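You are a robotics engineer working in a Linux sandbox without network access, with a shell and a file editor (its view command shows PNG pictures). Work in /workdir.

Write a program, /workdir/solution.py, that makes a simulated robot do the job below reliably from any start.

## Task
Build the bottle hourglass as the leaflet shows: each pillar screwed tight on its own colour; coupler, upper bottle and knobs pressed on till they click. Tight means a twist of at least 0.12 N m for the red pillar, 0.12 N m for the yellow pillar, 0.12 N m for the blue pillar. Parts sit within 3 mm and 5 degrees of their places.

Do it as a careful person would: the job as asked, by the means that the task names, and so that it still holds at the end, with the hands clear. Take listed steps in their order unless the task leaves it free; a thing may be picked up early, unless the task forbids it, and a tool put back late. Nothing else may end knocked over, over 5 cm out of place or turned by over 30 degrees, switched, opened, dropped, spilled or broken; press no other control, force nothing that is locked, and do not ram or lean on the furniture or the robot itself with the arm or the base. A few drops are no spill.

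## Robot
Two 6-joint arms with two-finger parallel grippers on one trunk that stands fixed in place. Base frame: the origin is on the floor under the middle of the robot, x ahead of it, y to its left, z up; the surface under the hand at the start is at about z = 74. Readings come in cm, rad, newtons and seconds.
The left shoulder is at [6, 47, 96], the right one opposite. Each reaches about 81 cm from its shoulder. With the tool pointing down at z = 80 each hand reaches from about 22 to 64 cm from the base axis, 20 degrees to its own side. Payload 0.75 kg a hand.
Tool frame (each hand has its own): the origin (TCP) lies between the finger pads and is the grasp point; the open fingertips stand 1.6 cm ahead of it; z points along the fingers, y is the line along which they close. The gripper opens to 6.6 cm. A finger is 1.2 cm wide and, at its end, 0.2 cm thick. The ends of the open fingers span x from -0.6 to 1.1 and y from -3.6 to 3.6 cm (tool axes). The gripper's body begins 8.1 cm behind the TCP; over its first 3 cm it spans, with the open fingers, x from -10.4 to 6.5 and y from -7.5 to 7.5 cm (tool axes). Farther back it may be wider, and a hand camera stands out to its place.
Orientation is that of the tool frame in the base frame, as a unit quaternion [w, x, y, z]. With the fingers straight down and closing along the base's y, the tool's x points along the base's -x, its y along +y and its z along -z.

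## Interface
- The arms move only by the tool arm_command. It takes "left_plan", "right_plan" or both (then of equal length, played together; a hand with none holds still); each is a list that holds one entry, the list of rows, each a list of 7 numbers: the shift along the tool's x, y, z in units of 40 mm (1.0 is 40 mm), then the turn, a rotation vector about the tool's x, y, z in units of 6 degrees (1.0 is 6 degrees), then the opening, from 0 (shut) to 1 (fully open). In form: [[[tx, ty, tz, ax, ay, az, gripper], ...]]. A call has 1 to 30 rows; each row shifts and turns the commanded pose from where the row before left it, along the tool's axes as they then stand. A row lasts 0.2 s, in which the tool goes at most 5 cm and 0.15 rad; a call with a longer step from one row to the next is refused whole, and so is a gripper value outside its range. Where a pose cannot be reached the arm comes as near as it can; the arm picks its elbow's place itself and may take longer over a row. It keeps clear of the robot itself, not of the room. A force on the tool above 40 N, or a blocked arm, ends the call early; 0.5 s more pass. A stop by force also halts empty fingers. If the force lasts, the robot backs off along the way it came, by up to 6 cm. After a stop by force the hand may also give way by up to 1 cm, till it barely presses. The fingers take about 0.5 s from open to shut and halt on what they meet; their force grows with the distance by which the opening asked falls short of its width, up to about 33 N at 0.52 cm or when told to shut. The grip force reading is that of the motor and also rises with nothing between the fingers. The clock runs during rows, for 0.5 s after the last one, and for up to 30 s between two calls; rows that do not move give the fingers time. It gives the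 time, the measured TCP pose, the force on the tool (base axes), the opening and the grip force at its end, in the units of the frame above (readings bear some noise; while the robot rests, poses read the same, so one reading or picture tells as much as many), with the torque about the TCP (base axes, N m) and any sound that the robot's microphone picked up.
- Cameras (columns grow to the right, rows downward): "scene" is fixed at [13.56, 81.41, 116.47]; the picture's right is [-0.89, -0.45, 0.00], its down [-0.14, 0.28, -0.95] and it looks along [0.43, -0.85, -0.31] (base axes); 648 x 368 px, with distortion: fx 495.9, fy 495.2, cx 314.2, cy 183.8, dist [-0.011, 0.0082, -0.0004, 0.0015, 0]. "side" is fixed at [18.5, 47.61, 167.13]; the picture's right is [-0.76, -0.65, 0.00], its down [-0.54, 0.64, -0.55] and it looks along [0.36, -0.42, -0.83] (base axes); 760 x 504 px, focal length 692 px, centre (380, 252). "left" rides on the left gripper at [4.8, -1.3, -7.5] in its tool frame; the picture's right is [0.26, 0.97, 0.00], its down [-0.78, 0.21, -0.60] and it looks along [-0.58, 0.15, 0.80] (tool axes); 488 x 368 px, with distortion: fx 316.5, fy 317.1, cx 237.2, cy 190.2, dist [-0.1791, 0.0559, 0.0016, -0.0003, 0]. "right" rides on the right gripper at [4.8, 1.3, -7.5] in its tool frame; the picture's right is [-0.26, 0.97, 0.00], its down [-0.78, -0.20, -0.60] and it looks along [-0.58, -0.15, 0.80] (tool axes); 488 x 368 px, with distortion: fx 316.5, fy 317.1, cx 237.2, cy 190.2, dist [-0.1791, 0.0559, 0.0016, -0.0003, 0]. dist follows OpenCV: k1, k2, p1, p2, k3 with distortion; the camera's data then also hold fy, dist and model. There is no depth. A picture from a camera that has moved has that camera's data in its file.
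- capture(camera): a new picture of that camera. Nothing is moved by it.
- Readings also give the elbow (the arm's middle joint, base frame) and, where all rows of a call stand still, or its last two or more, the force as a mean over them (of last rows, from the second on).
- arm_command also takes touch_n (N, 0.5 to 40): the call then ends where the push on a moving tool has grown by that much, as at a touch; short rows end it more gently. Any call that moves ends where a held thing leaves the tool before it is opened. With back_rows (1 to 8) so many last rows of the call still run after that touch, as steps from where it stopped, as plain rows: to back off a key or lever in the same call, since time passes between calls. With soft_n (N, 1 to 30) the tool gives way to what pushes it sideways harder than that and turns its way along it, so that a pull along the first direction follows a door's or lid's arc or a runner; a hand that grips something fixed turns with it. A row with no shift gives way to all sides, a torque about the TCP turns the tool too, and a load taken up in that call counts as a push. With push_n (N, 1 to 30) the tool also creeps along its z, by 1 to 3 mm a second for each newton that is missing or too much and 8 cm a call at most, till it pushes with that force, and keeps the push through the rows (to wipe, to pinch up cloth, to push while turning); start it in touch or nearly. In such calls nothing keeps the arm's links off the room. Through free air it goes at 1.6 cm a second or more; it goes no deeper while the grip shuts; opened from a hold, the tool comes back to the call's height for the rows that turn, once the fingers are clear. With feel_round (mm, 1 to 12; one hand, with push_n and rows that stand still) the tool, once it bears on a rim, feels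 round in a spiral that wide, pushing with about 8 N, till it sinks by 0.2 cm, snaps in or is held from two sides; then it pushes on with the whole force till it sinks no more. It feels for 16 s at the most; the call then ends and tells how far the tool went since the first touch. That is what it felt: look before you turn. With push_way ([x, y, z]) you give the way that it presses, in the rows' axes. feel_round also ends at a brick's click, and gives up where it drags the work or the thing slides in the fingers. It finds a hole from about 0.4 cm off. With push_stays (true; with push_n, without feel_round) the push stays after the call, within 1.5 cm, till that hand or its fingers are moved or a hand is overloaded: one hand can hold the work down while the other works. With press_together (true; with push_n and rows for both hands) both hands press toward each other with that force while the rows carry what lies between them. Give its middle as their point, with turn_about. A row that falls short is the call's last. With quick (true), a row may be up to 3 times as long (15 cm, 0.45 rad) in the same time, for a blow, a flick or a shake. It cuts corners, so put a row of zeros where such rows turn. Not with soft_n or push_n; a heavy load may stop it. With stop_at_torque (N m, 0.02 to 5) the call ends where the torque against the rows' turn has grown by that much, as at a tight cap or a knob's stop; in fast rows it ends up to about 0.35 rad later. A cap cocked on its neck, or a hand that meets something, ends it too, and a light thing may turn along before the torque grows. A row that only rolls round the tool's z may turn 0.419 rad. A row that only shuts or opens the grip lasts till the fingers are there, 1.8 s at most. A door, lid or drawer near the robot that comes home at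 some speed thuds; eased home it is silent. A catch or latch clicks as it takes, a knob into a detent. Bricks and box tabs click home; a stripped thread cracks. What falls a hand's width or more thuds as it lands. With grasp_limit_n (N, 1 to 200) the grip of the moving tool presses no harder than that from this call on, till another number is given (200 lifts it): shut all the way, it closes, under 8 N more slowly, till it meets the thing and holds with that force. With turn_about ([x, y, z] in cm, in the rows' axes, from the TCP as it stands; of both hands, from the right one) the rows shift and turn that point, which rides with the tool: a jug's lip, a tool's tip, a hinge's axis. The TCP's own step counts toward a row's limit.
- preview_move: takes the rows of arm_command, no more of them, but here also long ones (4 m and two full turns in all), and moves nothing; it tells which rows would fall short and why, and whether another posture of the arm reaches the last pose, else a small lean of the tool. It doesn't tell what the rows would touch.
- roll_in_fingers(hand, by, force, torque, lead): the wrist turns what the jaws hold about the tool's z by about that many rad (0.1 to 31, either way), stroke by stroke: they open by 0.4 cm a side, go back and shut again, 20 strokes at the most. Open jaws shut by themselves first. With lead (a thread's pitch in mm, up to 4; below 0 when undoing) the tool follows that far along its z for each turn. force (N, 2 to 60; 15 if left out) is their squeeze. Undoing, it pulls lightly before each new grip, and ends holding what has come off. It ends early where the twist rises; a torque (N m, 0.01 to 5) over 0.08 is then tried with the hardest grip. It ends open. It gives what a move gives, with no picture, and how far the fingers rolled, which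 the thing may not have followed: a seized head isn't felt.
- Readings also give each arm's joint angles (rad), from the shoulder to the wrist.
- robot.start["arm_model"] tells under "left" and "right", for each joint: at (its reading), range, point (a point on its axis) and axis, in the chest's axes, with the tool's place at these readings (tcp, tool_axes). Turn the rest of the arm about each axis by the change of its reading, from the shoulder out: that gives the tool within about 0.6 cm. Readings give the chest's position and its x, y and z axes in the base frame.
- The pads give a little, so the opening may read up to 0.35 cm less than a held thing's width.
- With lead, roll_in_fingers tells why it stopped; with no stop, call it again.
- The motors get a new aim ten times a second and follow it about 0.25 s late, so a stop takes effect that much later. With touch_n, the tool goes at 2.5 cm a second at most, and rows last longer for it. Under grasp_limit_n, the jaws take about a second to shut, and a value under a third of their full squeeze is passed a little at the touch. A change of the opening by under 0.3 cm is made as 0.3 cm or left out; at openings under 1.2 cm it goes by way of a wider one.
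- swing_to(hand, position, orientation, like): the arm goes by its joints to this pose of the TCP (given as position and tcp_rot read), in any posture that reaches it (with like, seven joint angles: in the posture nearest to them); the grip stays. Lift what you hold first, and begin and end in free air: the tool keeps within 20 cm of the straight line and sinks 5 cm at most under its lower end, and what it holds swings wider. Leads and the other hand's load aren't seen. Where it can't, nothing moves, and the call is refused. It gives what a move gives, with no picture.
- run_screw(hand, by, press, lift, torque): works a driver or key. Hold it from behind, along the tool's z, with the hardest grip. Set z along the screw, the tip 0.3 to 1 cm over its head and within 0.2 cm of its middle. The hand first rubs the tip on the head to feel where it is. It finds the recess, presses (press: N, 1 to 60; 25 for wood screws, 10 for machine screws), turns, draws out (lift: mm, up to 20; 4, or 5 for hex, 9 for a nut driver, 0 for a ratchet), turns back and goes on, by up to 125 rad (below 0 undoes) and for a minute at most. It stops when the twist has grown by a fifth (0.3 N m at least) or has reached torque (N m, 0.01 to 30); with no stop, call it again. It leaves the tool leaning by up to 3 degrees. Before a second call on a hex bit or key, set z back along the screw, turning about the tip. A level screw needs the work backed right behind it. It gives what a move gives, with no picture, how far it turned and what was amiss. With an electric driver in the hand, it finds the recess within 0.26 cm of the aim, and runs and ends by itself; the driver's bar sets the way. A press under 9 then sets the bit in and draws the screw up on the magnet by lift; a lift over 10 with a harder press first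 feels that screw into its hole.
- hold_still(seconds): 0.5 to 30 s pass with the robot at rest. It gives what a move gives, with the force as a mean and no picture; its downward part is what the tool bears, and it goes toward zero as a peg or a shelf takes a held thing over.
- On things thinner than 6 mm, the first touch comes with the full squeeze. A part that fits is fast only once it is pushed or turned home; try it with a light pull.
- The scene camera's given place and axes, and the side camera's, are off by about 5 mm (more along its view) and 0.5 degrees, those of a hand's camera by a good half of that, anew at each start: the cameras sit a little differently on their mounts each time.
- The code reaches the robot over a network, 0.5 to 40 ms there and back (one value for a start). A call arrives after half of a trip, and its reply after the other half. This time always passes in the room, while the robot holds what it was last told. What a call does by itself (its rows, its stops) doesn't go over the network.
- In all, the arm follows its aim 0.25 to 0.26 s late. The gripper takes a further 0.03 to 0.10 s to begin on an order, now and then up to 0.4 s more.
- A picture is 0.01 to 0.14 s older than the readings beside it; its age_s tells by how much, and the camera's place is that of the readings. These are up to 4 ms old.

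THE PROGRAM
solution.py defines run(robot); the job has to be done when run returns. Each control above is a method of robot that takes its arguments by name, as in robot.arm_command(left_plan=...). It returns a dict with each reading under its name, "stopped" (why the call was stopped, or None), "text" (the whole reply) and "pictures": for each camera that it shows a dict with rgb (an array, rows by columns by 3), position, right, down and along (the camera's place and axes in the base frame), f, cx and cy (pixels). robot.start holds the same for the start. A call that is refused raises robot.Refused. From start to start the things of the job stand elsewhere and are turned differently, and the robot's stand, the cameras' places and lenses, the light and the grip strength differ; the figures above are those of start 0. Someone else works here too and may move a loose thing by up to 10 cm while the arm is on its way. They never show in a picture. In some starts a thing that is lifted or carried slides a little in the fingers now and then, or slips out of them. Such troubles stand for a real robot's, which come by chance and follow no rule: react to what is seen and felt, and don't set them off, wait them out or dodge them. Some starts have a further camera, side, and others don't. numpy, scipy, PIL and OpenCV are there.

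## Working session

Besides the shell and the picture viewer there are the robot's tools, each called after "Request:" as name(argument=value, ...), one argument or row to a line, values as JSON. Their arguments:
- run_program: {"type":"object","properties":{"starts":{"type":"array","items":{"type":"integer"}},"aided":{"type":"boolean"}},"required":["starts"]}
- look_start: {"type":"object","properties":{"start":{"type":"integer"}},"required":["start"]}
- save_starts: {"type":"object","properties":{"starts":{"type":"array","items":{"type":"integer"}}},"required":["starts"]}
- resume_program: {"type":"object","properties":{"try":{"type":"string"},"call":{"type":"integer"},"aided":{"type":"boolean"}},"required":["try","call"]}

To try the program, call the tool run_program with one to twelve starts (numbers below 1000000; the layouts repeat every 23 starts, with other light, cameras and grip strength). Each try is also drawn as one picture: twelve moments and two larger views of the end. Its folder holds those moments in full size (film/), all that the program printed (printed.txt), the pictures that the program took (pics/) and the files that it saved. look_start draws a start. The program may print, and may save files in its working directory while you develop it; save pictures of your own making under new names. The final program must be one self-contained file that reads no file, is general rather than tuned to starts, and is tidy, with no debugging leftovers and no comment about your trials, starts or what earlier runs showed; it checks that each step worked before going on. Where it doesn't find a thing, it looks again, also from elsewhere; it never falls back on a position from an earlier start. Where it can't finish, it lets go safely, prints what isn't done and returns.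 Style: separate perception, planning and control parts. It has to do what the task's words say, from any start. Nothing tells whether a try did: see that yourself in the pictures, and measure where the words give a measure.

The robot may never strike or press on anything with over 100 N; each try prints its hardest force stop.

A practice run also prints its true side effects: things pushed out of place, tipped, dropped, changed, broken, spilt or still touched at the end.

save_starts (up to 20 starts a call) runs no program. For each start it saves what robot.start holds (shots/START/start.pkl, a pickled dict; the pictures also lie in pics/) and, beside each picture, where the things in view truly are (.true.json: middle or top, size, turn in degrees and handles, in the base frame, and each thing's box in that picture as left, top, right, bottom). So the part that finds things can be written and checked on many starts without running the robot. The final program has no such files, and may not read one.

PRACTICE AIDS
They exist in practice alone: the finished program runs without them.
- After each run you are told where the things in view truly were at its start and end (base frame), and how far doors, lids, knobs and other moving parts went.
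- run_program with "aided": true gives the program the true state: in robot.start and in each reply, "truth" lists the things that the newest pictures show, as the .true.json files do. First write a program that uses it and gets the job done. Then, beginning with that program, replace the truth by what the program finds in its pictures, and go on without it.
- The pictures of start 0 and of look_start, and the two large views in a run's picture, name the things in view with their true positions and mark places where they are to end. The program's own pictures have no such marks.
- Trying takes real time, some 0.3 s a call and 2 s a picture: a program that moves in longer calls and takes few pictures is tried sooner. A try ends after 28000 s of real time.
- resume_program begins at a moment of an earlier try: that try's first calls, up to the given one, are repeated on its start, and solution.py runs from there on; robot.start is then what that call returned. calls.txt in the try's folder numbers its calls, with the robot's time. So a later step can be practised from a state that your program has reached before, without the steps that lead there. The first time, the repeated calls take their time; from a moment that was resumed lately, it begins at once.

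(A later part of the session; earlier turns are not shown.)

```bash
cd /workdir && cat src/50_planning.py src/55_parts.py
```

```text
# ======================================================================================
# Planning
# ======================================================================================

# The least gap between a hand and other things: as a rule, and as a last resort.
ROOMY, GRAZING = 0.08, -0.15
CHANCE = np.random.default_rng(0)


@dataclass
class Load:
    """What a hand has between its fingers: their opening, and a shape with its pose in the tool frame."""

    opening: float
    shape: object = None
    pose: np.ndarray = None
    lean: float = np.pi

    def upright(self, tool):
        return self.shape is None or tilt_of(tool @ self.pose) <= self.lean


class Space:
    """The room that one arm has among obstacles. The cage between the pillars is no free air, but it may be entered.

    The merits of stances in it are scattered by `whim`, so that a plan that has failed is not made again and again.
    """

    FAR, SAFE, FREE = 3.0, 2.2, 1.5
    FOREARM = np.outer(np.arange(4, 32, 3), UP)
    LEVERS = np.array([40, 40, 30, 10, 15, 8])

    def __init__(self, arm, obstacles, whim=0.0):
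        self.arm, self.bodies, self.whim = arm, list(obstacles), whim
        self.obstacles = [(body.shape, inverse(body.pose)) for body in obstacles]
        corners = [transform(body.pose, body.shape.points) for body in obstacles]
        self.low = np.array([c.min(0) for c in corners]) - self.FAR
        self.high = np.array([c.max(0) for c in corners]) + self.FAR

    def solid(self):
        return Space(self.arm, [body for body in self.bodies if body.shape is not CAGE])

    def gaps(self, postures, load, table=True):
        """The least distance to the obstacles and the table at each posture, up to FAR."""
        cloud, padding = self.arm.gripper.cloud(load.opening)
        if load.shape is not None:
            cloud = np.vstack([cloud, transform(load.pose, load.shape.points)])
        padding = np.r_[padding, np.zeros(len(cloud) - len(padding)), np.full(len(self.FOREARM), 4.5)]
        links = [self.arm.links(q) for q in postures]
        points = np.array([np.vstack([transform(tool, cloud), transform(forearm, self.FOREARM)])
                           for _, forearm, tool in links], np.float32)
        gaps = np.minimum((points[..., 2] - padding).min(1) - TABLE * table, self.FAR)
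        lows, highs = points.min(1) - 2, points.max(1) + 2
        for (shape, into), low, high in zip(self.obstacles, self.low, self.high):
            near = np.flatnonzero(np.all((highs > low) & (lows < high), axis=1))
            if len(near):
                within = np.all(np.abs(points[near] - (low + high) / 2) < (high - low) / 2 + padding[:, None], axis=2)
                rows, columns = np.nonzero(within)
                distances = shape.distance(transform(into, points[near[rows], columns])) - padding[columns]
                np.minimum.at(gaps, near[rows], distances)
        return gaps

    def in_free_air(self, q, load):
        """Whether a hand is well clear of all things, with nothing but its load between its fingers."""
        return self.gaps([q], load)[0] >= self.FREE and self.gaps([q], Load(0.3))[0] >= 1.0

    def way_out(self, q, load, lift=0.0, ways=()):
        """The roomiest way from a tight spot into free air: up by `lift`, then along a line or two.

        It gives the least gap on the way and the postures, from q on.
        """
        pose = self.arm.true_pose(q)
        lifted = shifted(pose, lift * UP)
        rise = self.arm.line(q, [lifted]) if lift else []
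        if rise is None:
            return -np.inf, []
        rise = [q] + rise
        start, back = self.solid.gaps(rise, Load(load.opening)).min(), -pose[:3, 2]
        flat = unit(back * [1, 1, 0] + 0.05 * UP)
        choices = [[19 * way] for way in (back, unit(back + UP), flat, *ways)]
        best = -np.inf, -np.inf, []
        for shifts in choices + [[26 * UP], [0.7 * flat + UP, 0.7 * flat + 26 * UP]]:
            traced = self.arm.trace(rise[-1], [shifted(lifted, shift) for shift in shifts], 1.2)
            line, gaps, count = [], np.zeros(0), 0
            while not count and gaps.min(initial=np.inf) > max(best[0] - 0.1, 0):
                more = [p for p in itertools.islice(traced, 4) if p is not None]
                if not more:
                    break
                line, gaps = line + more, np.r_[gaps, self.solid.gaps(more, load)]
                count = next((k + 1 for k in range(max(len(line) - len(more), 1), len(line))
                              if gaps[k] >= self.FREE and self.in_free_air(line[k], load)), 0)
            if count:
                least = min(start, gaps[:count].min())
                merit = min(least, 1.0) + 0.1 * min(gaps[:count].min(), 1.0) - 0.008 * count
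                if merit > best[0]:
                    best = merit, least, rise + line[:count]
        return best[1:]

    def swing_path(self, start, end):
        return list(np.linspace(start, end, int(np.abs(end - start) @ self.LEVERS / 2.5) + 2))

    def detours(self, q):
        """Postures like q, drawn up and back."""
        pose = self.arm.read_pose(q)
        inward = unit((self.arm.shoulder - pose[:3, 3]) * [1, 1, 0])
        found = [q]
        for up, back in list(itertools.product((0, 5, 12, 22), (0, 7, 17)))[1:]:
            via = np.r_[self.arm.nearest_reading(shifted(pose, up * UP + back * inward), q)[:3], q[3:]]
            via[4] -= (via[1:3] - q[1:3]).sum() * np.cos(q[3])
            if np.any(via != q) and self.arm.allows(via):
                found.append(via)
        return found

    def stopovers(self, start, end, load):
        """Raised postures in free air, scattered between two others."""
        low, high = np.minimum(start, end) - 0.3, np.maximum(start, end) + 0.3
        low[[1, 2, 4]], high[[1, 2, 4]] = (-0.4, 1.0, min(low[4], -0.3)), (0.5, 2.2, max(high[4], 0.8))
        found = [q for q in np.random.default_rng(0).uniform(low, high, (400, 6))
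                 if self.arm.allows(q) and load.upright(self.arm.true_pose(q))][:60]
        return [q for q, gap in zip(found, self.gaps(found, load)) if gap >= self.FAR][:30] if found else []

    def route(self, start, end, load):
        """The postures to swing through from start to end, or None."""
        ends = [(self.arm.true_pose(q)[:3, 3], gap) for q, gap in zip((start, end), self.gaps([start, end], load))]
        stops = [end] + self.detours(start) + self.detours(end)[1:]

        @functools.cache
        def clear(i, j):
            path = self.swing_path(stops[i], stops[j])
            poses = np.array([self.arm.true_pose(q) for q in path])
            needed = np.minimum(self.SAFE, np.min([min(gap, self.FREE) - 0.3 + 0.15 * np.linalg.norm(
                poses[:, :3, 3] - place, axis=1) for place, gap in ends], axis=0))
            return (all(map(load.upright, poses)) and np.all(self.gaps(path[::4], load) >= needed[::4])
                    and np.all(self.gaps(path, load) >= needed))

        for _ in range(2):
            lengths = np.abs(np.array(stops)[:, None] - stops) @ self.LEVERS + 15
            for _ in range(250):
                towards, chain = dijkstra(lengths, indices=0, return_predecessors=True)[1], [1]
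                while chain[-1] > 0:
                    chain.append(towards[chain[-1]])
                if chain[-1] < 0:
                    break
                legs = [tuple(sorted(leg)) for leg in zip(chain, chain[1:])]
                blocked = next((leg for leg in legs[:1] + legs[::-1] if not clear(*leg)), None)
                if blocked is None:
                    return [stops[k] for k in chain[1:]]
                lengths[blocked] = lengths[blocked[::-1]] = 0
            stops += self.stopovers(start, end, load)
        return None


@dataclass
class Grip:
    """A way to hold a part: the tool's pose in the part's frame, the width there and the opening to come with."""

    pose: np.ndarray
    width: float
    opening: float
    drawback: float = 0.0


def grips(spot, pitches, width, opening, depth=0.0, azimuth=0.0, across=0.35, drawback=0.0):
    """Grips on a spot of a part, `depth` ahead of the TCP and `across` along its x; the first pitch is liked best."""
    return [Grip(make_pose(spot, leaning(azimuth, pitch * DEG)) @ make_pose([-across, 0, -depth]),
                 width, opening, drawback + 0.004 * abs(pitch - pitches[0])) for pitch in pitches]


@dataclass
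class Stance:
    """A posture at a part, with the ways between it and free air, each starting at that posture."""

    merit: float
    q: np.ndarray
    loaded: list
    empty: list


def best_stance(space, shape, pose, grip, lift, opening, ways=(), least=ROOMY):
    """Finds the best turn round a part's axis at which to take it from a pose or leave it there."""
    held = Load(grip.width, shape if grip.width else None, inverse(grip.pose))
    turns = np.arange(shape.symmetry) * 2 * np.pi / shape.symmetry
    postures = [q for angle in turns for q in space.arm.postures(pose @ make_pose(rotation=about_z(angle)) @ grip.pose)
                if abs(q[3]) < 2.4]
    if not postures:
        return None
    gaps = np.minimum(space.solid.gaps(postures, Load(opening)), space.solid.gaps(postures, Load(grip.width)))
    strains = [space.arm.strain(q) for q in postures] + space.whim * CHANCE.random(len(postures))
    merits = np.minimum(gaps, 1.0) - strains
    around = Space(space.arm, space.bodies + [Body("part", shape, pose)])
    best = None
    for k in [k for k in np.argsort(-merits) if gaps[k] > least][:6]:
        if best and best.merit > merits[k] - 0.05:
            break
        loaded_gap, loaded = space.way_out(postures[k], held, lift, ways)
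        empty_gap, empty = around.way_out(postures[k], Load(opening), 0, ways)
        gap = min(loaded_gap, gaps[k], empty_gap + 0.7)
        merit = min(gap, 1.0) - strains[k]
        if min(loaded_gap, empty_gap + 0.15) > least and (best is None or merit > best.merit):
            best = Stance(merit, postures[k], loaded, empty)
    return best


def view_postures(arm, target, distance, swerve, elevation, roll, dodge=9 * DEG):
    """The postures from which the camera looks at a target, swerved from the shoulder's line to it.

    The target lies by `dodge` off the middle of the picture, on the side away from the fingers.
    """
    along = about_z(heading(target - arm.shoulder) + swerve * DEG) @ about_y(elevation * DEG)[:, 0]
    down = unit(UP - along * along[2])
    axes = np.c_[np.cross(down, along), down, along] @ about_z((roll - 15 * arm.side) * DEG) @ turn([-dodge, 0, 0])
    postures = arm.postures(make_pose(target - distance * along, axes) @ inverse(arm.true_mount()))
    return [q for q in postures if abs(q[3]) < 2.2 and abs(q[5]) < 2.7]


def nearest_view(space, target, least_distance, swerve, elevation, roll, load):
    """The posture in free air that has such a view from the least distance, or None."""
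    postures = [q for distance in least_distance * 1.09 ** np.arange(11)
                for q in view_postures(space.arm, target, distance, swerve, elevation, roll)]
    return next((q for q in postures if space.gaps([q], load)[0] > space.SAFE + 0.2), None)


HOVER = 0.6
FIRM_PUSH = 29
TIGHT_PILLAR = 1.45
FINGERTIPS = np.array([0.35, 0, 1.5])
KNURL = 17 * UP


@dataclass(eq=False)
class Part(Body):
    """A part of the leaflet: its seat in the foot's frame, the side whose hand fits it, and how it does so.

    `grips` serve for fitting it and `handles` for only moving it. The part goes onto its base by `depth`, under
    a push of `force`, and slides the last `drop` by its own weight; carried, it may tilt by `lean`.
    """

    seat: np.ndarray = None
    base: Body = None
    side: int = LEFT
    grips: list = None
    handles: list = None
    depth: float = 0.0
    force: float = 8.0
    clicks: bool = False
    lean: float = np.pi
    drop: float = 0.0


def handles(height, width, depth):
    """Grips round a turned part at a height, from all directions."""
    return grips([0, 0, height], (0, 20, -20, 40, -40, 52, -52, 62, -62, 72, -72, 85, -85), width, min(width + 1.4, 6.6), depth)


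def leaflet(foot):
    """The parts in the order in which they go on the foot."""
    parts = []

    def add(name, shape, height, base, side, holds, spare_holds, depth, spot=(0, 0), **push):
        parts.append(Part(name, shape, None, make_pose([*spot, height]), base, side, holds, spare_holds, depth, **push))
        return parts[-1]

    steep, posts = (60, 50, 70, 40, 80), list(zip(PILLAR_COLOURS, PILLAR_SPOTS))
    holds = (grips([0, 0, 10.3], (25, 15, 35, 45), 1.3, 3.4, 0.2)
             + grips([0, 0, 10.3], (25, 12, 38), 1.3, 3.4, 0.95, drawback=0.4))
    pillars = [add(f"{colour} pillar", PILLARS[colour], 1.75, foot, LEFT, holds, handles(10.3, 1.3, 0.95), 0.45, spot)
               for colour, spot in posts]
    holds = [grip for y in (2.45, -2.45) for grip in grips([0.15, y, 2.43], (29, 27, 32), 0.4, 1.3, 0.6)]
    cup = add("lower cup", LOWER_CUP, 1.28, foot, RIGHT, holds, handles(1.55, 5.25, 1.1), 0.9)
    holds = grips([0, 0, 8.1], (20, 10, 30), 1.7, 2.6, 0.3)
    sand = add("sand bottle", SAND_BOTTLE, 2.64, cup, RIGHT, holds, handles(3.6, 4.2, 0.6), 1.0, lean=0.5)
    holds = [grip for pitch, height in ((18, 2.3), (20, 2.55), (23, 2.45), (26, 2.3), (30, 2.1))
             for grip in grips([0, 0, height], [pitch], 2.6, 3.3, 1.15, drawback=0.05 * (pitch - 18))]
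    coupler = add("coupler", COUPLER, 10.24, sand, RIGHT, holds, handles(1.5, 2.6, 0.9) + handles(2.2, 2.6, 0.9), 1.4,
                  force=FIRM_PUSH, clicks=True)
    holds = grips([0, 0, 7.9], steep, 4.2, 5.2, 0.6)
    empty = add("empty bottle", EMPTY_BOTTLE, 11.84, coupler, RIGHT, holds, handles(5.4, 4.2, 0.6), 1.4, force=FIRM_PUSH, clicks=True)
    holds = grips([0, 0, 1.82], steep, 1.2, 2.6, 1.25)
    lid = add("upper cup", UPPER_CUP, 19.84, empty, RIGHT, holds, handles(0.72, 5.25, 1.25), 1.0)
    holds = [grip for way in (0, np.pi) for grip in grips([2.9, 0, 0.5], (65, 55, 75, 45, 85), 2.1, 3.6, 1.25, way)]
    add("yoke", YOKE, 21.34, lid, LEFT, holds, holds, 2.8)
    holds = (grips([0, 0, 0.35], (70, 60, 80, 50), 1.8, 3.2, 1.44, across=0.6)
             + grips([0, 0, 0.42], (55, 48, 42, 65), 1.8, 2.6, 1.44, across=0.78, drawback=0.3))
    for (colour, spot), pillar in zip(posts, pillars):
        add(f"collar on the {colour} pillar", COLLAR, 22.34, pillar, LEFT, holds, holds, 1.8, spot, drop=0.4)
    holds = (grips([0, 0, 1.1], (65, 55, 75, 45, 35, 25, 15, 5), 2.0, 3.4, 1.05)
             + grips([0, 0, 1.05], (60, 50, 42, 70), 2.0, 2.9, 1.25, across=0.65, drawback=0.3))
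    for (colour, spot), pillar in zip(posts, pillars):
        add(f"knob on the {colour} pillar", KNOB, 23.14, pillar, LEFT, holds, handles(1.05, 2.0, 1.15), 1.0, spot,
            force=FIRM_PUSH, clicks=True)
    return parts


@dataclass
class Transfer:
    """The grip, stance and opening for taking a part, and where to rest it if it cannot go to its seat at once."""

    merit: float
    grip: Grip
    stance: Stance
    opening: float
    rest: np.ndarray = None


def gaps_of_frame(foot):
    """The level ways out between the pillars."""
    return [foot.pose[:3, :3] @ level((60 + 120 * k) * DEG) for k in range(3)]


def seating_stance(space, part, grip, foot, least=ROOMY):
    return best_stance(space, part.shape, shifted(foot.pose @ part.seat, part.drop * UP), grip,
                       part.depth - part.drop + HOVER, grip.opening, gaps_of_frame(foot), least)


def still_fits(space, way, motion, opening):
    """Whether a way out, moved a little, can still be gone and leaves the hand about as much room as before."""
    arm, fingers = space.arm, Load(opening)
    poses = [motion @ arm.true_pose(q) for q in way]
    change = difference(poses[0], arm.true_pose(way[0]))
    if np.linalg.norm(change[:3]) > 0.8 or np.linalg.norm(change[3:]) > 0.12 or arm.line(way[-1], poses[::-1], 0.3) is None:
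        return False
    moved = [arm.nearest_posture(pose, q, 0.3) for pose, q in zip(poses, way)]
    return np.all(space.solid.gaps(moved, fingers) > np.minimum(space.solid.gaps(way, fingers), 0.8) - 0.25)


def takings(space, part, pose, holds, foot, least):
    """The ways to take a part from a pose by each of some grips, with the fingers wide open where there is room."""
    on_frame = np.linalg.norm((pose - foot.pose)[:2, 3]) < FOOT.radius
    lift = part.depth + HOVER if on_frame else 3.0 if part.shape.height > 12 else 2.0
    for grip in holds:
        found = []
        for opening in (min(max(grip.opening, grip.width + 1.9), 6.6), grip.opening):
            stance = best_stance(space, part.shape, pose, grip, lift, opening, gaps_of_frame(foot) * int(on_frame), least)
            if stance is not None:
                found.append(Transfer(0.5 * stance.merit - grip.drawback + 0.1 * (opening - grip.opening), grip, stance, opening))
                if stance.merit > 0.5:
                    break
        if found:
            yield max(found, key=lambda transfer: transfer.merit)


def transfers(space, part, pose, foot, least=ROOMY):
    """The ways to take a part from a pose straight to its seat."""
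    for transfer in takings(space, part, pose, part.grips, foot, least):
        seating = seating_stance(space, part, transfer.grip, foot)
        if seating is not None:
            transfer.merit += seating.merit
            yield transfer


def resting_places(space, part):
    """Poses in which a part can rest at a handy, free spot: standing, then tilted as it is, then lying."""
    spots = np.array(list(itertools.product(range(32, 61), part.side * np.arange(8, 43), [TRAY_FLOOR + 0.3])))
    room = np.min([shape.distance(transform(into, spots)) for body, (shape, into) in zip(space.bodies, space.obstacles)
                   if body.name != "tray floor"], axis=0) - max(part.shape.radius, part.shape.height / 2)
    merits = np.minimum(room, 5) - 0.15 * np.abs(np.linalg.norm((spots - space.arm.shoulder)[:, :2], axis=1) - 44)
    standing = [np.eye(3)] * (part.shape not in PILLARS.values())
    tilts = [tilt_of(part.pose)] * int(part.shape is KNOB and tilt_of(part.pose) > 1) or [np.pi / 2]
    lying = [about_z(k * np.pi / 4) @ about_y(tilt) for tilt in tilts for k in range(8) if part.shape is not YOKE]
    for _ in range(2):
        spot = spots[np.argmax(merits)]
        merits[np.linalg.norm(spots - spot, axis=1) < 7] = -np.inf
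        for rotation in standing + lying:
            yield resting(part.shape, rotation, spot, floor_under(spot, space.bodies))


def resting_stance(space, part, pose, grip):
    return best_stance(space, part.shape, pose, grip, 2.0, min(grip.width + 1.2, 6.6))


def plan_transfer(space, part, foot, least=ROOMY):
    """The best way to take a part from where it lies to its seat or, failing that, to a better rest; or None."""
    direct = max(transfers(space, part, part.pose, foot, least), key=lambda transfer: transfer.merit, default=None)
    if direct is not None:
        return direct
    moves = sorted(takings(space, part, part.pose, part.handles, foot, least), key=lambda transfer: -transfer.merit)
    halfway = None
    for pose in resting_places(space, part) if moves else []:
        move = next((move for move in moves if resting_stance(space, part, pose, move.grip)), None)
        if move is not None and any(transfers(space, part, pose, foot)):
            return replace(move, rest=pose)
        if move is not None and halfway is None and tilt_of(pose) < tilt_of(part.pose) - 1:
            halfway = replace(move, rest=pose)
    return halfway


def way_onto(space, body, foot, radii, pitches, opening=0):
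    """The postures from fingertips just over the top of a body, at one of some radii, out into free air."""
    speck, best = tube(0.1, 0, 0.1, "wood"), (-np.inf, None)
    for rank, (radius, pitch) in enumerate(itertools.product(radii, pitches)):
        grip = grips([-radius, 0, 0.9 + body.shape.height], [pitch], 0, 0, FINGERTIPS[2])[0]
        stance = best[0] < 0.3 - 0.05 * rank and best_stance(space, speck, body.pose, grip, 0, opening, gaps_of_frame(foot))
        if stance and stance.merit - 0.05 * rank > best[0]:
            best = stance.merit - 0.05 * rank, stance.empty if opening else stance.loaded
    if best[1] is None:
        raise NoWay(f"the {space.arm.name} hand cannot reach the top of the {body.name}")
    return best[1]


def way_to_knurl(space, pillar):
    """The postures from upright fingers at both sides of a pillar's knurl out into free air."""
    knurl = transform(pillar.pose, KNURL)
    inward = unit((space.arm.shoulder - knurl) * [1, 1, 0])
    q = space.arm.nearest_posture(make_pose(knurl, leaning(heading(-inward), np.pi / 2)), np.zeros(6))
    way = [] if q is None else space.way_out(q, Load(3.6), 0, [unit(inward + rise * UP) for rise in (0, 0.6, 1.5)])[1]
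    if not way:
        raise NoWay(f"the {pillar.name} is out of reach from above")
    return way


def onto(pose, target, shape):
    """The least motion that takes a shape from a pose to one that looks the same as the target."""
    rotation = aligning(pose[:3, 2], target[:3, 2])
    if isinstance(shape, Plate):
        twist = heading((target[:3, :3].T @ rotation @ pose[:3, :3])[:, 0])
        rotation = turn(-target[:3, 2] * wrapped(twist, 2 * np.pi / shape.symmetry)) @ rotation
    middle = transform(pose, shape.middle)
    return make_pose(transform(target, shape.middle) - rotation @ middle, rotation)


def watching_postures(space, points, occluders, load, elevations):
    """Two postures from which a camera sees some points well, from different sides."""
    views, target = [], points.mean(0)
    for swerve, elevation in itertools.product(range(-60, 61, 20), elevations):
        q = nearest_view(space, target, 12, swerve, elevation, 0, load)
        if q is not None:
            eye = (space.arm.true_pose(q) @ space.arm.true_mount())[:3, 3]
            seen = 1 - hidden(points, eye, occluders, 0.2).mean()
            views.append(((seen + 0.05) ** 2 / np.linalg.norm(eye - target) * np.cos(elevation * DEG), heading(eye - target), q))
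    pair = max(itertools.combinations(views, 2), default=views,
               key=lambda ab: ab[0][0] * ab[1][0] * (abs(np.sin(ab[0][1] - ab[1][1])) + 0.05))
    return [q for _, _, q in sorted(pair, key=lambda view: view[0])]


def foot_path(foot, things, shoulder):
    """Where to slide the foot's middle, step by step, so that a hand can stand upright over each pillar."""
    cells = np.stack(np.meshgrid(np.arange(27, 64, 0.5), np.arange(-20, 20, 0.5), indexing="ij"), axis=-1)
    points = np.vstack([transform(body.pose, body.shape.points)[:, :2] for body in things if body is not foot])
    room = KDTree(points).query(cells)[0] - FOOT.radius
    pillars = transform(foot.pose, at_height(PILLAR_SPOTS, 0))[:, :2] - foot.pose[:2, 3]
    reach = np.linalg.norm(cells[..., None, :] + pillars - shoulder[:2], axis=-1).max(-1)
    costs = 0.3 * (np.maximum(reach - 53, 0) ** 2 + np.maximum(4 - room, 0) ** 2 + np.maximum(32 - cells[..., 0], 0) ** 2
                   + 0.2 * np.maximum(cells[..., 1] - 4, 0) ** 2)
    tolls, ends = 0.01 + 0.003 * np.maximum(4 - room, 0) ** 3, costs
    for _ in range(150):
        costs = np.minimum(ends, tolls + np.minimum(minimum_filter(costs, footprint=[[0, 1, 0], [1, 0, 1], [0, 1, 0]]),
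                                                    minimum_filter(costs, 3) + 0.4 * tolls))
    path = [np.unravel_index(np.linalg.norm(cells - foot.pose[:2, 3], axis=-1).argmin(), costs.shape)]
    while costs[path[-1]] < ends[path[-1]]:
        around = itertools.product(*[range(max(k - 1, 0), min(k + 2, n)) for k, n in zip(path[-1], costs.shape)])
        path.append(min(around, key=lambda cell: costs[cell]))
    return uniform_filter1d(np.array([cells[cell] for cell in path]), 7, axis=0, mode="nearest")
```

```bash
cd /workdir && cat src/60_hand.py src/65_rig.py
```

```text
# ======================================================================================
# Control
# ======================================================================================

class Setback(Exception):
    """A move did not go as planned; the step that made it may be tried again."""


class NoWay(Setback):
    """A move was not begun, since no free way was found for it."""


class Refusal(Setback):
    """The robot did not take a move."""


class JointPlay:
    """How the soft joints trail their aims: they sag, and friction holds them within a band."""

    STIFFNESS = np.array([80, 250, 230, 55, 72, 20])
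    # Per joint, in mrad: a constant, the sag per N m, the friction and its rise per N m; then a
    # further constant and friction that hold only round the present posture.
    TYPICAL = np.array([[0, 0, 4.8, 0, 0, 0], [0, 2.92, 2.8, 1.37, 0, 0], [0, 2.5, 5, 1, 0, 0],
                        [0, 25, 2.4, 4, 0, 0], [1, 7, 2.5, 2, 0, 0], [0, 0, 4.3, 0, 0, 0]]) / 1000
    SPREAD = np.array([[1, 1, 2, 1, 1, 1.5], [2, 0.3, 2, 0.3, 2, 1.5], [2, 0.4, 2.5, 0.4, 2, 1.5],
                       [1, 15, 1, 4, 5, 3], [2, 3, 1, 2, 3, 2], [1, 1, 1.5, 1, 2, 2]]) / 1000
    NOISE = np.array([1.5, 1.8, 2, 5, 4, 5]) / 1000

    def __init__(self, arm):
        self.arm = arm
        self.terms = self.TYPICAL.copy()
        self.covariance = np.array([np.diag(row ** 2) for row in self.SPREAD])

    def features(self, q, way, exerted=0):
        torques, ones = self.arm.gravity_torques(q), np.ones(6)
        return np.c_[ones, torques, -way, -way * np.abs(torques - exerted), ones, -way]

    def aim_for(self, q, way, force=(0, 0, 0)):
        """The aim that brings the joints to q, moving this way, with the hand exerting a force."""
        exerted = self.arm.jacobian(q)[:3].T @ force / 100
        return q - np.sum(self.features(q, way, exerted) * self.terms, axis=1) + exerted / self.STIFFNESS

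    def learn(self, q, aim, runs):
        """Takes in the end of a free move, with the signed lengths of the joints' last runs."""
        kept = np.r_[np.ones(4), np.full(2, 0.97 * np.exp(-np.abs(runs).max()))]
        self.terms *= kept
        for j, features in enumerate(self.features(q, np.sign(runs))):
            covariance = self.covariance[j] * np.outer(kept, kept) + np.diag((1 - kept ** 2) * self.SPREAD[j] ** 2)
            surprise, spread = q[j] - aim[j] - features @ self.terms[j], covariance @ features
            noise = self.NOISE[j] ** 2 + (0.008 * np.exp(-abs(runs[j]) / 0.005)) ** 2 + (surprise / 4) ** 2
            self.terms[j] += spread * surprise / (features @ spread + noise)
            self.covariance[j] = covariance - np.outer(spread, spread) / (features @ spread + noise)


class Hand:
    """Moves one hand to true poses, making up for its arm's sag and friction."""

    FULL_OPENING = 6.6

    def __init__(self, robot, name, start):
        self.robot, self.name = robot, name
        self.arm = ArmModel(name, start)
        self.play = JointPlay(self.arm)
        self.opening = self.FULL_OPENING
        self.way = np.zeros(6)
        self.other = self.held = self.hold = None
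        self.gripped, self.attempts, self.way_out, self.heard = 0.0, 0, [], ""
        self.take_readings(start)
        self.aim = self.play.aim_for(self.q, self.way)
        self.goal = self.q

    @property
    def pose(self):
        return self.arm.true_pose(self.q)

    @property
    def load(self):
        if self.held is None:
            return Load(self.opening)
        return Load(self.width, self.held.shape, self.hold, max(tilt_of(self.held.pose), self.held.lean) + 0.1)

    @property
    def clicked(self):
        return "snap" in self.heard or "click" in self.heard

    def bodies(self):
        return self.arm.bodies(self.q, self.width)

    def take_readings(self, reply):
        """The position reading is finer than the joint readings and is used to sharpen them."""
        q = np.delete(np.array(reply[self.name + "_joint angles"], float), 2)
        jacobian = self.arm.jacobian(q)[:3]
        miss = np.array(reply[self.name + "_position"]) - self.arm.read_pose(q)[:3, 3]
        self.q = q + jacobian.T @ np.linalg.solve(jacobian @ jacobian.T + 30 * np.eye(3), miss)
        self.width = reply[self.name + "_grip_width"]
        self.force = np.array(reply[self.name + "_wrist_force"])
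        self.twist = reply[self.name + "_wrist_torque"][2]
        self.reply = reply
        if self.held is not None:
            self.held.pose = self.pose @ self.hold

    def call(self, control, **arguments):
        try:
            self.take_readings(control(**arguments))
        except self.robot.Refused as refusal:
            raise Refusal(f"the {self.name} arm refused a move: {refusal}") from refusal
        self.other.take_readings(self.reply)
        self.heard += str(self.reply.get("heard", ""))
        if self.reply["stopped"]:
            for hand in (self, self.other):
                hand.aim = hand.goal = hand.q
        for hand in (self, self.other):
            if hand.held is not None and hand.width < max(hand.gripped - 0.6, 0.4 * hand.gripped):
                lost, hand.held = hand.held, None
                lost.pose = resting(lost.shape, np.eye(3), lost.middle, TABLE)
                raise Setback(f"the {lost.name} slipped out of the fingers")
        if self.reply["stopped"]:
            raise Setback(f"the {self.name} arm was {self.reply['stopped']}")
        if "out of reach" in self.reply["text"]:
            self.aim, self.goal = self.play.aim_for(self.q, self.way), self.q
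            raise Setback(f"the {self.name} arm fell short")

    def play_aims(self, aims, **options):
        """Sends joint aims as rows, one each."""
        for first in range(0, len(aims), 30):
            rows = []
            for aim in aims[first:first + 30]:
                step = inverse(self.arm.read_pose(self.aim)) @ self.arm.read_pose(aim)
                rows.append([*step[:3, 3] / 4, *turn_vector(step[:3, :3]) / (6 * DEG),
                             self.opening / self.FULL_OPENING])
                self.aim = aim
            self.call(self.robot.arm_command, **{self.name + "_plan": [np.array(rows).tolist()]}, **options)

    def swing(self, q):
        """Goes to a posture by the joints, in free air; where the robot finds no way itself, it is led by rows."""
        travel = q - self.q
        aim = self.play.aim_for(q, np.sign(travel))
        pose = self.arm.read_pose(aim)
        order = dict(hand=self.name, position=pose[:3, 3].tolist(), like=np.insert(aim, 2, 0).tolist(),
                     orientation=np.roll(Rotation.from_matrix(pose[:3, :3]).as_quat(), 1).tolist())
        try:
            self.call(self.robot.swing_to, **order)
        except Refusal:
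            self.play_aims(self.paced(list(np.linspace(self.aim, aim, 20)), 3.0))
            with contextlib.suppress(Refusal):
                self.call(self.robot.swing_to, **order)
        self.aim, self.goal, self.way = aim, q, np.sign(travel)
        if np.abs(self.q - q)[[0, 1, 2, 4]].max() > 0.12:
            self.aim, self.goal = self.arm.nearest_reading(pose, self.q), self.q
            raise Setback(f"the {self.name} arm did not reach its posture")
        self.play.learn(self.q, self.aim, travel)

    def follow(self, postures, pace=2.5, force=None):
        """Goes through postures at a pace in cm a row; a move without force teaches the model of the play."""
        aims, last, run = [self.aim], self.q, np.zeros(6)
        for q in postures:
            way = np.where(np.abs(q - last) > 0.001, np.sign(q - last), self.way)
            run = np.where(way == self.way, run, 0) + np.abs(q - last)
            self.way, last = way, q
            aims.append(self.play.aim_for(q, way, np.zeros(3) if force is None else force))
        self.play_aims(self.paced(aims, pace))
        self.goal = postures[-1]
        if force is None:
            self.play.learn(self.q, self.aim, self.way * run)

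    def paced(self, aims, pace):
        """Spreads a chain of aims over rows that keep to the pace."""
        poses = [self.arm.read_pose(aim) for aim in aims]
        steps = [difference(b, a) for a, b in zip(poses, poses[1:])]
        rows = [max(np.linalg.norm(s[:3]) / pace, np.linalg.norm(s[3:]) / 0.11,
                    np.abs(b - a).max() / 0.2, 0.01) for s, a, b in zip(steps, aims, aims[1:])]
        times = np.r_[0, np.cumsum(rows)]
        ticks = np.linspace(0, times[-1], int(np.ceil(times[-1])) + 1)[1:]
        return list(np.array([np.interp(ticks, times, column) for column in np.transpose(aims)]).T)

    def move(self, *poses, **options):
        """Goes along straight lines through poses."""
        postures = self.arm.line(self.goal, poses, 0.3)
        if postures is None:
            raise Setback(f"the {self.name} arm cannot follow the line")
        self.follow(postures, **options)

    def poses_at(self, postures, motion=np.eye(4)):
        return [motion @ self.arm.true_pose(q) for q in postures]

    def go_in(self, way_out, motion=np.eye(4)):
        """Enters a tight spot backwards along the postures of a way out, which has moved by a motion."""
        self.way_out = self.poses_at(way_out, motion)
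        self.move(*self.way_out[::-1], pace=1.0)

    def withdraw(self):
        """Leaves a tight spot by the way that was laid down for it."""
        if self.way_out:
            nearest = np.argmin([np.linalg.norm(pose[:3, 3] - self.pose[:3, 3]) for pose in self.way_out])
            offset = self.pose @ inverse(self.way_out[nearest])
            self.goal = self.q
            self.move(*[offset @ pose for pose in self.way_out[min(nearest + 1, len(self.way_out) - 1):]], pace=1.0)
            self.way_out = []

    def home_in(self, pose, tolerance):
        """Corrects the hand's place, if need be twice."""
        for _ in range(2):
            if np.linalg.norm((self.pose - pose)[:3, 3]) > tolerance:
                self.goal = self.q
                self.move(pose, pace=0.6)

    def stirring(self, point):
        """The slight turn about a point of the hand that keeps all joints running while it sinks by 1 cm.

        A joint that barely moves sticks, and the hand then neither finds its way nor gives.
        """
        jacobian = self.arm.jacobian(self.q)
        jacobian[:3] += np.cross(jacobian[3:].T, self.pose[:3, :3] @ point).T
        turns = np.array(list(itertools.product(*np.outer([0.03, 0.03, 0.06], np.linspace(-1, 1, 7)))))
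        runs = np.c_[np.tile(-UP, (len(turns), 1)), turns] @ np.linalg.inv(jacobian).T
        doubts = np.linalg.norm(jacobian[:2], axis=0) * 0.004 * np.exp(-np.abs(runs) / 0.01)
        return turns[np.argmin(np.sum(doubts ** 2, axis=1) + turns ** 2 @ [0.8, 0.8, 0.2])]

    def land(self, pose, point, depth):
        """Brings a point of the hand straight down through its place at a pose, and on by a depth.

        It halts just over that place and, if it has strayed, comes down anew.
        """
        spot, stir = transform(pose, point), self.stirring(point)
        poses = [shifted(turned_about(pose, spot, turn(stir * min(drop, 0.2))), -drop * UP)
                 for drop in (-0.85, -0.55, -0.22, 0.1, depth)]
        for left in reversed(range(5)):
            for stretch, pace in ((poses[:1], 0.8), (poses[1:3], 0.4)):
                self.goal = self.q
                self.move(*stretch, pace=pace)
            stray = (transform(self.pose, point) - spot) * [1, 1, 0]
            say('land', stray, transform(self.pose, point)[2] - spot[2])
            if np.linalg.norm(stray) < 0.09 or not left:
                break
            poses = [shifted(pose, -0.4 * stray) for pose in poses]
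        self.move(*poses[3:], pace=0.5, force=np.zeros(3))

    def work_in(self, pose, point, force, sway):
        """Pushes down at a pose with a force, swaying about a point of the hand."""
        spot, stir = transform(pose, point), self.stirring(point)
        self.goal = self.q
        self.move(*[turned_about(pose, spot, turn(stir * sway * side)) for side in (-1, 1, 0)], pace=0.5, force=-force * UP)

    def push(self, pose, force):
        """Pushes straight down at a pose with a force."""
        q = self.arm.nearest_reading(inverse(self.arm.stand(self.arm.errors)) @ pose, self.q) - self.arm.errors[:6]
        self.way = np.clip(self.arm.jacobian(q)[:3].T @ (-force * UP) / 30, -1, 1)
        self.play_aims(self.paced([self.aim, self.play.aim_for(q, self.way, -force * UP)], 0.4))
        self.goal = self.q

    def relax(self):
        """Lets the joints' aims go back to where the hand stands."""
        self.way, self.goal = np.zeros(6), self.q
        self.play_aims(self.paced([self.aim, self.play.aim_for(self.q, self.way)], 0.8))

    def roll(self, angles):
        """Turns the wrist about the fingers' direction, by one angle a row."""
        self.play_aims([self.aim - np.r_[np.zeros(5), self.arm.side * angle] for angle in np.cumsum(angles)])
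        self.goal = np.r_[self.goal[:5], self.q[5]]

    def roll_to(self, angle):
        """Turns the wrist to an angle from its middle."""
        way = angle + self.arm.side * self.aim[5]
        count = int(abs(way) / 0.4) + 1
        self.roll(np.full(count, way / count))

    def grip(self, opening, limit=200):
        self.opening = float(np.clip(opening, 0, self.FULL_OPENING))
        self.play_aims([self.aim] * (3 if limit > 100 else 5), grasp_limit_n=limit)

    def shoot(self):
        data = self.robot.capture(camera=self.name)["pictures"][self.name]
        fingers = [body for body in self.bodies() if body.name == "finger"]
        return Picture(data, self.arm, self.q, fingers + self.other.bodies())


class Rig:
    """Both hands, and what is known of the things round them.

    The frame is the foot with all that is on it; loose are the pillars and knobs that are not yet tight or clicked.
    """

    UNSEEN = Body("all that may stand on the table", box((18, 100), (-80, 80), (0, 99)), np.eye(4))

    def __init__(self, robot):
        self.left, self.right = self.hands = [Hand(robot, name, robot.start) for name in ("left", "right")]
        self.left.other, self.right.other = self.right, self.left
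        self.calibration = Calibration([hand.arm for hand in self.hands])
        self.foot, self.setbacks = Body("foot", FOOT), 0
        self.parts = leaflet(self.foot)
        self.frame, self.trays, self.unseen = [self.foot], [], [self.UNSEEN]
        self.loose = {part for part in self.parts if part.shape in (KNOB, *PILLARS.values())}

    @property
    def things(self):
        return [body for body in [self.foot, *self.trays, *self.parts] if body.pose is not None]

    def hand_for(self, part):
        return self.left if part.side == LEFT else self.right

    def space(self, hand, without=(), alone=False):
        things = [body for body in self.things if body is not hand.held and body not in without]
        things += [Body("cage", CAGE, self.foot.pose)] * (len(self.frame) > 2)
        return Space(hand.arm, ROOM + self.unseen + things + ([] if alone else hand.other.bodies()), 0.25 * min(self.setbacks, 3))

    def travel(self, hand, q, beyond=(), first=True):
        """Swings a hand through free air to a posture.

        If it has the first right, the other one makes way, also for the postures beyond.
        """
        if first and Space(hand.arm, hand.other.bodies()).gaps([q, *beyond], hand.load, False).min() < Space.FAR:
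            self.park(hand.other)
        route = self.space(hand).route(hand.goal, q, hand.load)
        if route is None and first:
            self.park(hand.other)
            route = self.space(hand).route(hand.goal, q, hand.load)
        if route is None:
            raise NoWay(f"there is no free way for the {hand.name} hand")
        for posture in route:
            hand.swing(posture)

    def park(self, hand):
        spot = np.array([30, 33 * hand.arm.side, 108])
        q = hand.arm.nearest_posture(make_pose(spot, leaning(heading(spot - hand.arm.shoulder), 70 * DEG)), np.zeros(6))
        hand.withdraw()
        if np.abs(q - hand.goal).max() > 0.1:
            self.travel(hand, q, first=False)

    def open(self, hand, opening=Hand.FULL_OPENING):
        """Sets the opening of empty fingers, at a place where they have the room."""
        if hand.held is None and opening != hand.opening:
            if self.space(hand).gaps([hand.q], Load(opening))[0] < 1.2:
                self.park(hand)
            hand.grip(opening)

    def view(self, hand, target, distance, swerve=0, elevation=60, roll=0):
        """A picture of a place, or None if the hand cannot take it so."""
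        self.open(hand)
        q = nearest_view(self.space(hand, alone=True), np.array(target, float), distance, swerve, elevation, roll, hand.load)
        if q is None:
            return None
        try:
            self.travel(hand, q)
        except NoWay:
            return None
        return hand.shoot()

    def move_frame(self, foot_pose):
        motion = foot_pose @ np.linalg.inv(self.foot.pose)
        for body in self.frame:
            body.pose = motion @ body.pose
```

```bash
cd /workdir && cat src/70_looking.py src/90_run.py
```

```text
HIGH_VIEWS = ((0, 55, 0), (30, 50, 40), (0, 65, 90), (20, 70, 150), (0, 40, 0), (-30, 50, -40), (0, 65, -90))
LOW_VIEWS = ((0, 45, 0), (40, 35, 20), (-30, 35, -20), (0, 55, 90), (10, 70, -140), (0, 70, 150))
CLOSE_VIEWS = ((25, 45, 0), (-25, 45, 0), (0, 60, 0), (0, 35, 0), (0, 75, 150), (50, 35, 0), (-50, 35, 0))
ROUND_VIEWS = ((55, 35, 0), (-55, 35, 0), (0, 80, 150))
UNSURE = 0.36
OWN_CAMERA = np.array([0.01] * 3 + [0.02 * DEG] * 3)


def calibrate(rig, hand, views, distance, moved=False):
    """Looks at the foot from several sides, which tells where it is and how the arm errs; gives the sightings' count."""
    foot, calibration, count = rig.foot, rig.calibration, 0
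    for view in views:
        picture = rig.view(hand, [50, -4, 76] if foot.pose is None else foot.middle, distance, *view)
        pose = None if picture is None else find_foot(picture, [])
        if pose is None:
            continue
        if foot.pose is None:
            foot.pose = pose
        if not calibration.places or moved or np.linalg.norm((pose - calibration.foot_pose)[:3, 3]) > 4:
            calibration.new_place(pose)
            moved = False
        rig.move_frame(pose)
        count += calibration.add(picture, [foot], rig.frame)
        rig.move_frame(calibration.foot_pose)
    return count


def find_frame(rig, hand):
    """Looks for the frame till it is seen, farther and farther from where it last stood."""
    if calibrate(rig, hand, HIGH_VIEWS[:2], 24, moved=True):
        return
    for target in itertools.product((50, 34, 62), (0, -18, 18), [TABLE]):
        picture = rig.view(hand, target, 30)
        pose = None if picture is None else find_foot(picture, [])
        if pose is not None:
            rig.foot.pose = pose if rig.foot.pose is None else rig.foot.pose
            rig.move_frame(pose)
            if calibrate(rig, hand, HIGH_VIEWS[:2], 24, moved=True):
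                return
    raise Setback("the foot is not to be seen")


def overview(rig, hand, area, swerve=0):
    """Pictures that cover an area of the table."""
    ticks = [np.linspace(low + 7, high - 7, int((high - low) / 17) + 1) for low, high in area]
    pictures = []
    for k, x in enumerate(ticks[0]):
        for y in ticks[1][::1 - 2 * (k % 2)]:
            reach = np.hypot(x - hand.arm.shoulder[0], y - hand.arm.shoulder[1])
            pictures.append(rig.view(hand, [x, y, 75], 28, swerve, np.clip(112 - reach, 42, 75) - abs(swerve) / 3))
    return [picture for picture in pictures if picture is not None]


def survey(rig, hand):
    """Finds the tray and the parts on a hand's side."""
    side = hand.arm.side
    area, tray = [(31, 71), sorted((2 * side, 50 * side))], []
    missing = [part for part in rig.parts if part.side == side]
    for swerve in (0, 25, -25):
        pictures = overview(rig, hand, area, swerve)
        if not tray:
            tray = find_tray(pictures, side, rig.things)
            rig.trays += tray
            hand.arm.cast = colour_cast(pictures, tray[0]) if tray else hand.arm.cast
        find_parts(pictures, missing, area, rig.things)
        missing = [part for part in missing if part.pose is None]
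        if tray and not missing:
            break


def look_closely(rig, hand, part):
    """Whether a loose part is where it was thought to be; if so, its pose is now known closely."""
    def take(views, count):
        shots = (rig.view(hand, part.middle, 11 + 0.7 * part.shape.height, *view) for view in views)
        return list(itertools.islice(filter(None, shots), count))

    pictures = take(np.roll(CLOSE_VIEWS, -rig.setbacks, axis=0), 2)
    found = len(pictures) > 0 and examine(pictures, part, rig.things) > 0.5
    if found and part.shape is KNOB and tilt_of(part.pose) > 0.1:
        found = examine(pictures + take(ROUND_VIEWS, 3), part, rig.things) > 0.5
    return found


def confirm(rig, hand, part):
    """Looks closely at a part that has been spotted; other parts thought to lie there are forgotten if it is."""
    mistaken = {other: other.pose for other in rig.things
                if other in rig.parts and other not in (part, *rig.frame) and overlaps(other, [part])}
    for other in mistaken:
        other.pose = None
    if look_closely(rig, hand, part):
        return True
    for other, pose in mistaken.items():
        other.pose = pose
    return False


def search(rig, hand, part):
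    """Finds a loose part: where it was last seen, round that place, or anywhere."""
    areas = [[(24, 72), sorted((-6 * part.side, 50 * part.side))], [(24, 72), (-26, 26)]]
    if part.pose is not None:
        if confirm(rig, hand, part):
            return
        areas.insert(0, [(middle - 16, middle + 16) for middle in part.middle[:2]])
    for area, swerve in zip(areas + areas, [0] * len(areas) + [25] * len(areas)):
        part.pose = None
        rig.unseen = [Body("the lost part", box((18, 100), (-80, 80), (0, TRAY_FLOOR + part.shape.height)), np.eye(4))]
        try:
            pictures = overview(rig, hand, area, swerve)
        finally:
            rig.unseen = []
        for things in (rig.things, rig.frame + rig.trays):
            find_parts(pictures, [part], area, things)
            if part.pose is not None and confirm(rig, hand, part):
                return
    part.pose = None
    raise Setback(f"the {part.name} is not to be seen")


def sight_part(rig, hand, part):
    """Finds a loose part just ahead of the fingers; gives the motion by which it is off."""
    before, guess = part.pose, Guess([part], np.array([0.4, 0.4, 0.12, 0.01, 0.01, 0.02]))
    picture = hand.shoot()
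    for reach in (28, 2):
        Fit([picture], [guess], rig.things, OWN_CAMERA).run(reach)
    if share_found(guess) < 0.35:
        part.pose = before
        if len(guess.support) > 25:
            raise Setback(f"the {part.name} is no longer where it was")
    return part.pose @ inverse(before)


def find_in_fingers(pictures, hand, things, spread):
    """Tries the held part turned in the fingers and slid down in them, and keeps what suits the pictures best."""
    part, pinch, axes = hand.held, transform(hand.pose, FINGERTIPS), hand.pose[:3, :3]
    down, start = unit(axes[:, 1] * axes[2, 1] - UP), hand.pose @ hand.hold
    trials = [Guess([Body(part.name, part.shape, shifted(turned_about(start, pinch, turn(axes[:, 1] * angle * DEG)), slide * down))],
                    spread, pinch, axes)
              for angle in (0, -7, 7, -15, 15, -26, 26) for slide in np.arange(0, part.shape.height / 7, 0.8)]
    for guess in trials:
        copies = [copy.copy(picture) for picture in pictures]
        for reach in (16, 2):
            Fit(copies, [guess], [body for body in things if body is not part], OWN_CAMERA).run(reach)
    part.pose = max(trials, key=lambda guess: np.sum(guess.support - 0.35)).bodies[0].pose


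def sight_frame(rig, hand, watched=(), loose=()):
    """Measures the frame, loose parts on it and what the hand holds, all as they lie to that hand.

    `watched` are pictures by the other hand. It gives the guesses, the frame's first.
    """
    pictures = [hand.shoot(), *watched]
    cameras = np.array([OWN_CAMERA] + [1.5 * Fit.CAMERA_SPREAD] * len(watched))
    rig.move_frame(make_pose([*rig.foot.pose[:2, 3], TABLE], about_z(heading(rig.foot.pose[:, 0]))))
    guesses = [Guess(list(dict.fromkeys([*rig.frame, *loose])), np.array([0.35, 0.35, 0.1, 0.003, 0.003, 0.03]))]
    held = []
    if hand.held is not None:
        turns = [0.02, 0.06, 0.02] if hand.held.shape is not KNOB else [0.1 if watched else 0.003] * 3
        held = [Guess([hand.held], np.array([0.2, 0.05, 0.2, *turns]), hand.pose[:3, 3], hand.pose[:3, :3])]
    for reach in (28, 2):
        Fit(pictures, guesses + held, rig.things, cameras).run(reach)
    if held and share_found(held[0]) < 0.5:
        say('find_in_fingers', share_found(held[0]))
        find_in_fingers(pictures, hand, rig.things, held[0].spread)
        Fit(pictures, guesses + held, rig.things, cameras).run(2)
    if loose:
        guesses[0].bodies = [body for body in rig.frame if body not in loose]
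        guesses += [Guess([body], np.array([0.15, 0.15, 0.3, 0.02, 0.02, 0.02])) for body in loose]
        Fit(pictures, guesses + held, rig.things, cameras).run(12)
    if held and share_found(held[0]) > UNSURE:
        hand.hold = inverse(hand.pose) @ hand.held.pose
    say('sight', [(len(g.support), round(float(share_found(g)), 2)) for g in guesses + held])
    return guesses + held


def watch(rig, hand, postures):
    """Pictures by the other hand, from those of the postures that it can reach while this one keeps still."""
    pictures = []
    for q in postures:
        try:
            rig.travel(hand.other, q, first=False)
        except NoWay:
            continue
        pictures.append(hand.other.shoot())
    return pictures


def plan_watching(rig, hand, part):
    """Where the other hand can watch the lower end of a part without standing in this one's way out.

    A knob is watched from below, since only its hole shows how it leans.
    """
    rig.open(hand.other)
    far = hand.arm.nearest_posture(hand.way_out[-1], hand.q)
    room = rig.space(hand.other).bodies + ([] if far is None else hand.arm.bodies(far, hand.FULL_OPENING))
    rim = transform(part.pose, part.shape.points[part.shape.points[:, 2] < 1.1])
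    occluders = hand.bodies() + opaque([body for body in rig.things if body is not part])
    for elevations in [(-30, -18)] * (part.shape is KNOB and part is hand.held) + [(15, 30, 45)]:
        postures = watching_postures(Space(hand.other.arm, room), np.vstack([rim, rim - 0.4 * UP]), occluders,
                                     hand.other.load, elevations)
        if postures:
            break
    return postures


def run(robot):
    rig = Rig(robot)
    try:
        persist(rig, look_round)
        persist(rig, place_foot)
        for part in rig.parts:
            persist(rig, fit_up_to, part)
    except Setback:
        print("Not mounted:", ", ".join(part.name for part in rig.parts if part not in rig.frame) or "nothing")
        print("Not tight or clicked:", ", ".join(part.name for part in rig.parts if part in rig.loose) or "nothing")
    else:
        print("The hourglass is built.")
    with contextlib.suppress(Setback):
        persist(rig, clear_hands, tries=3)
```

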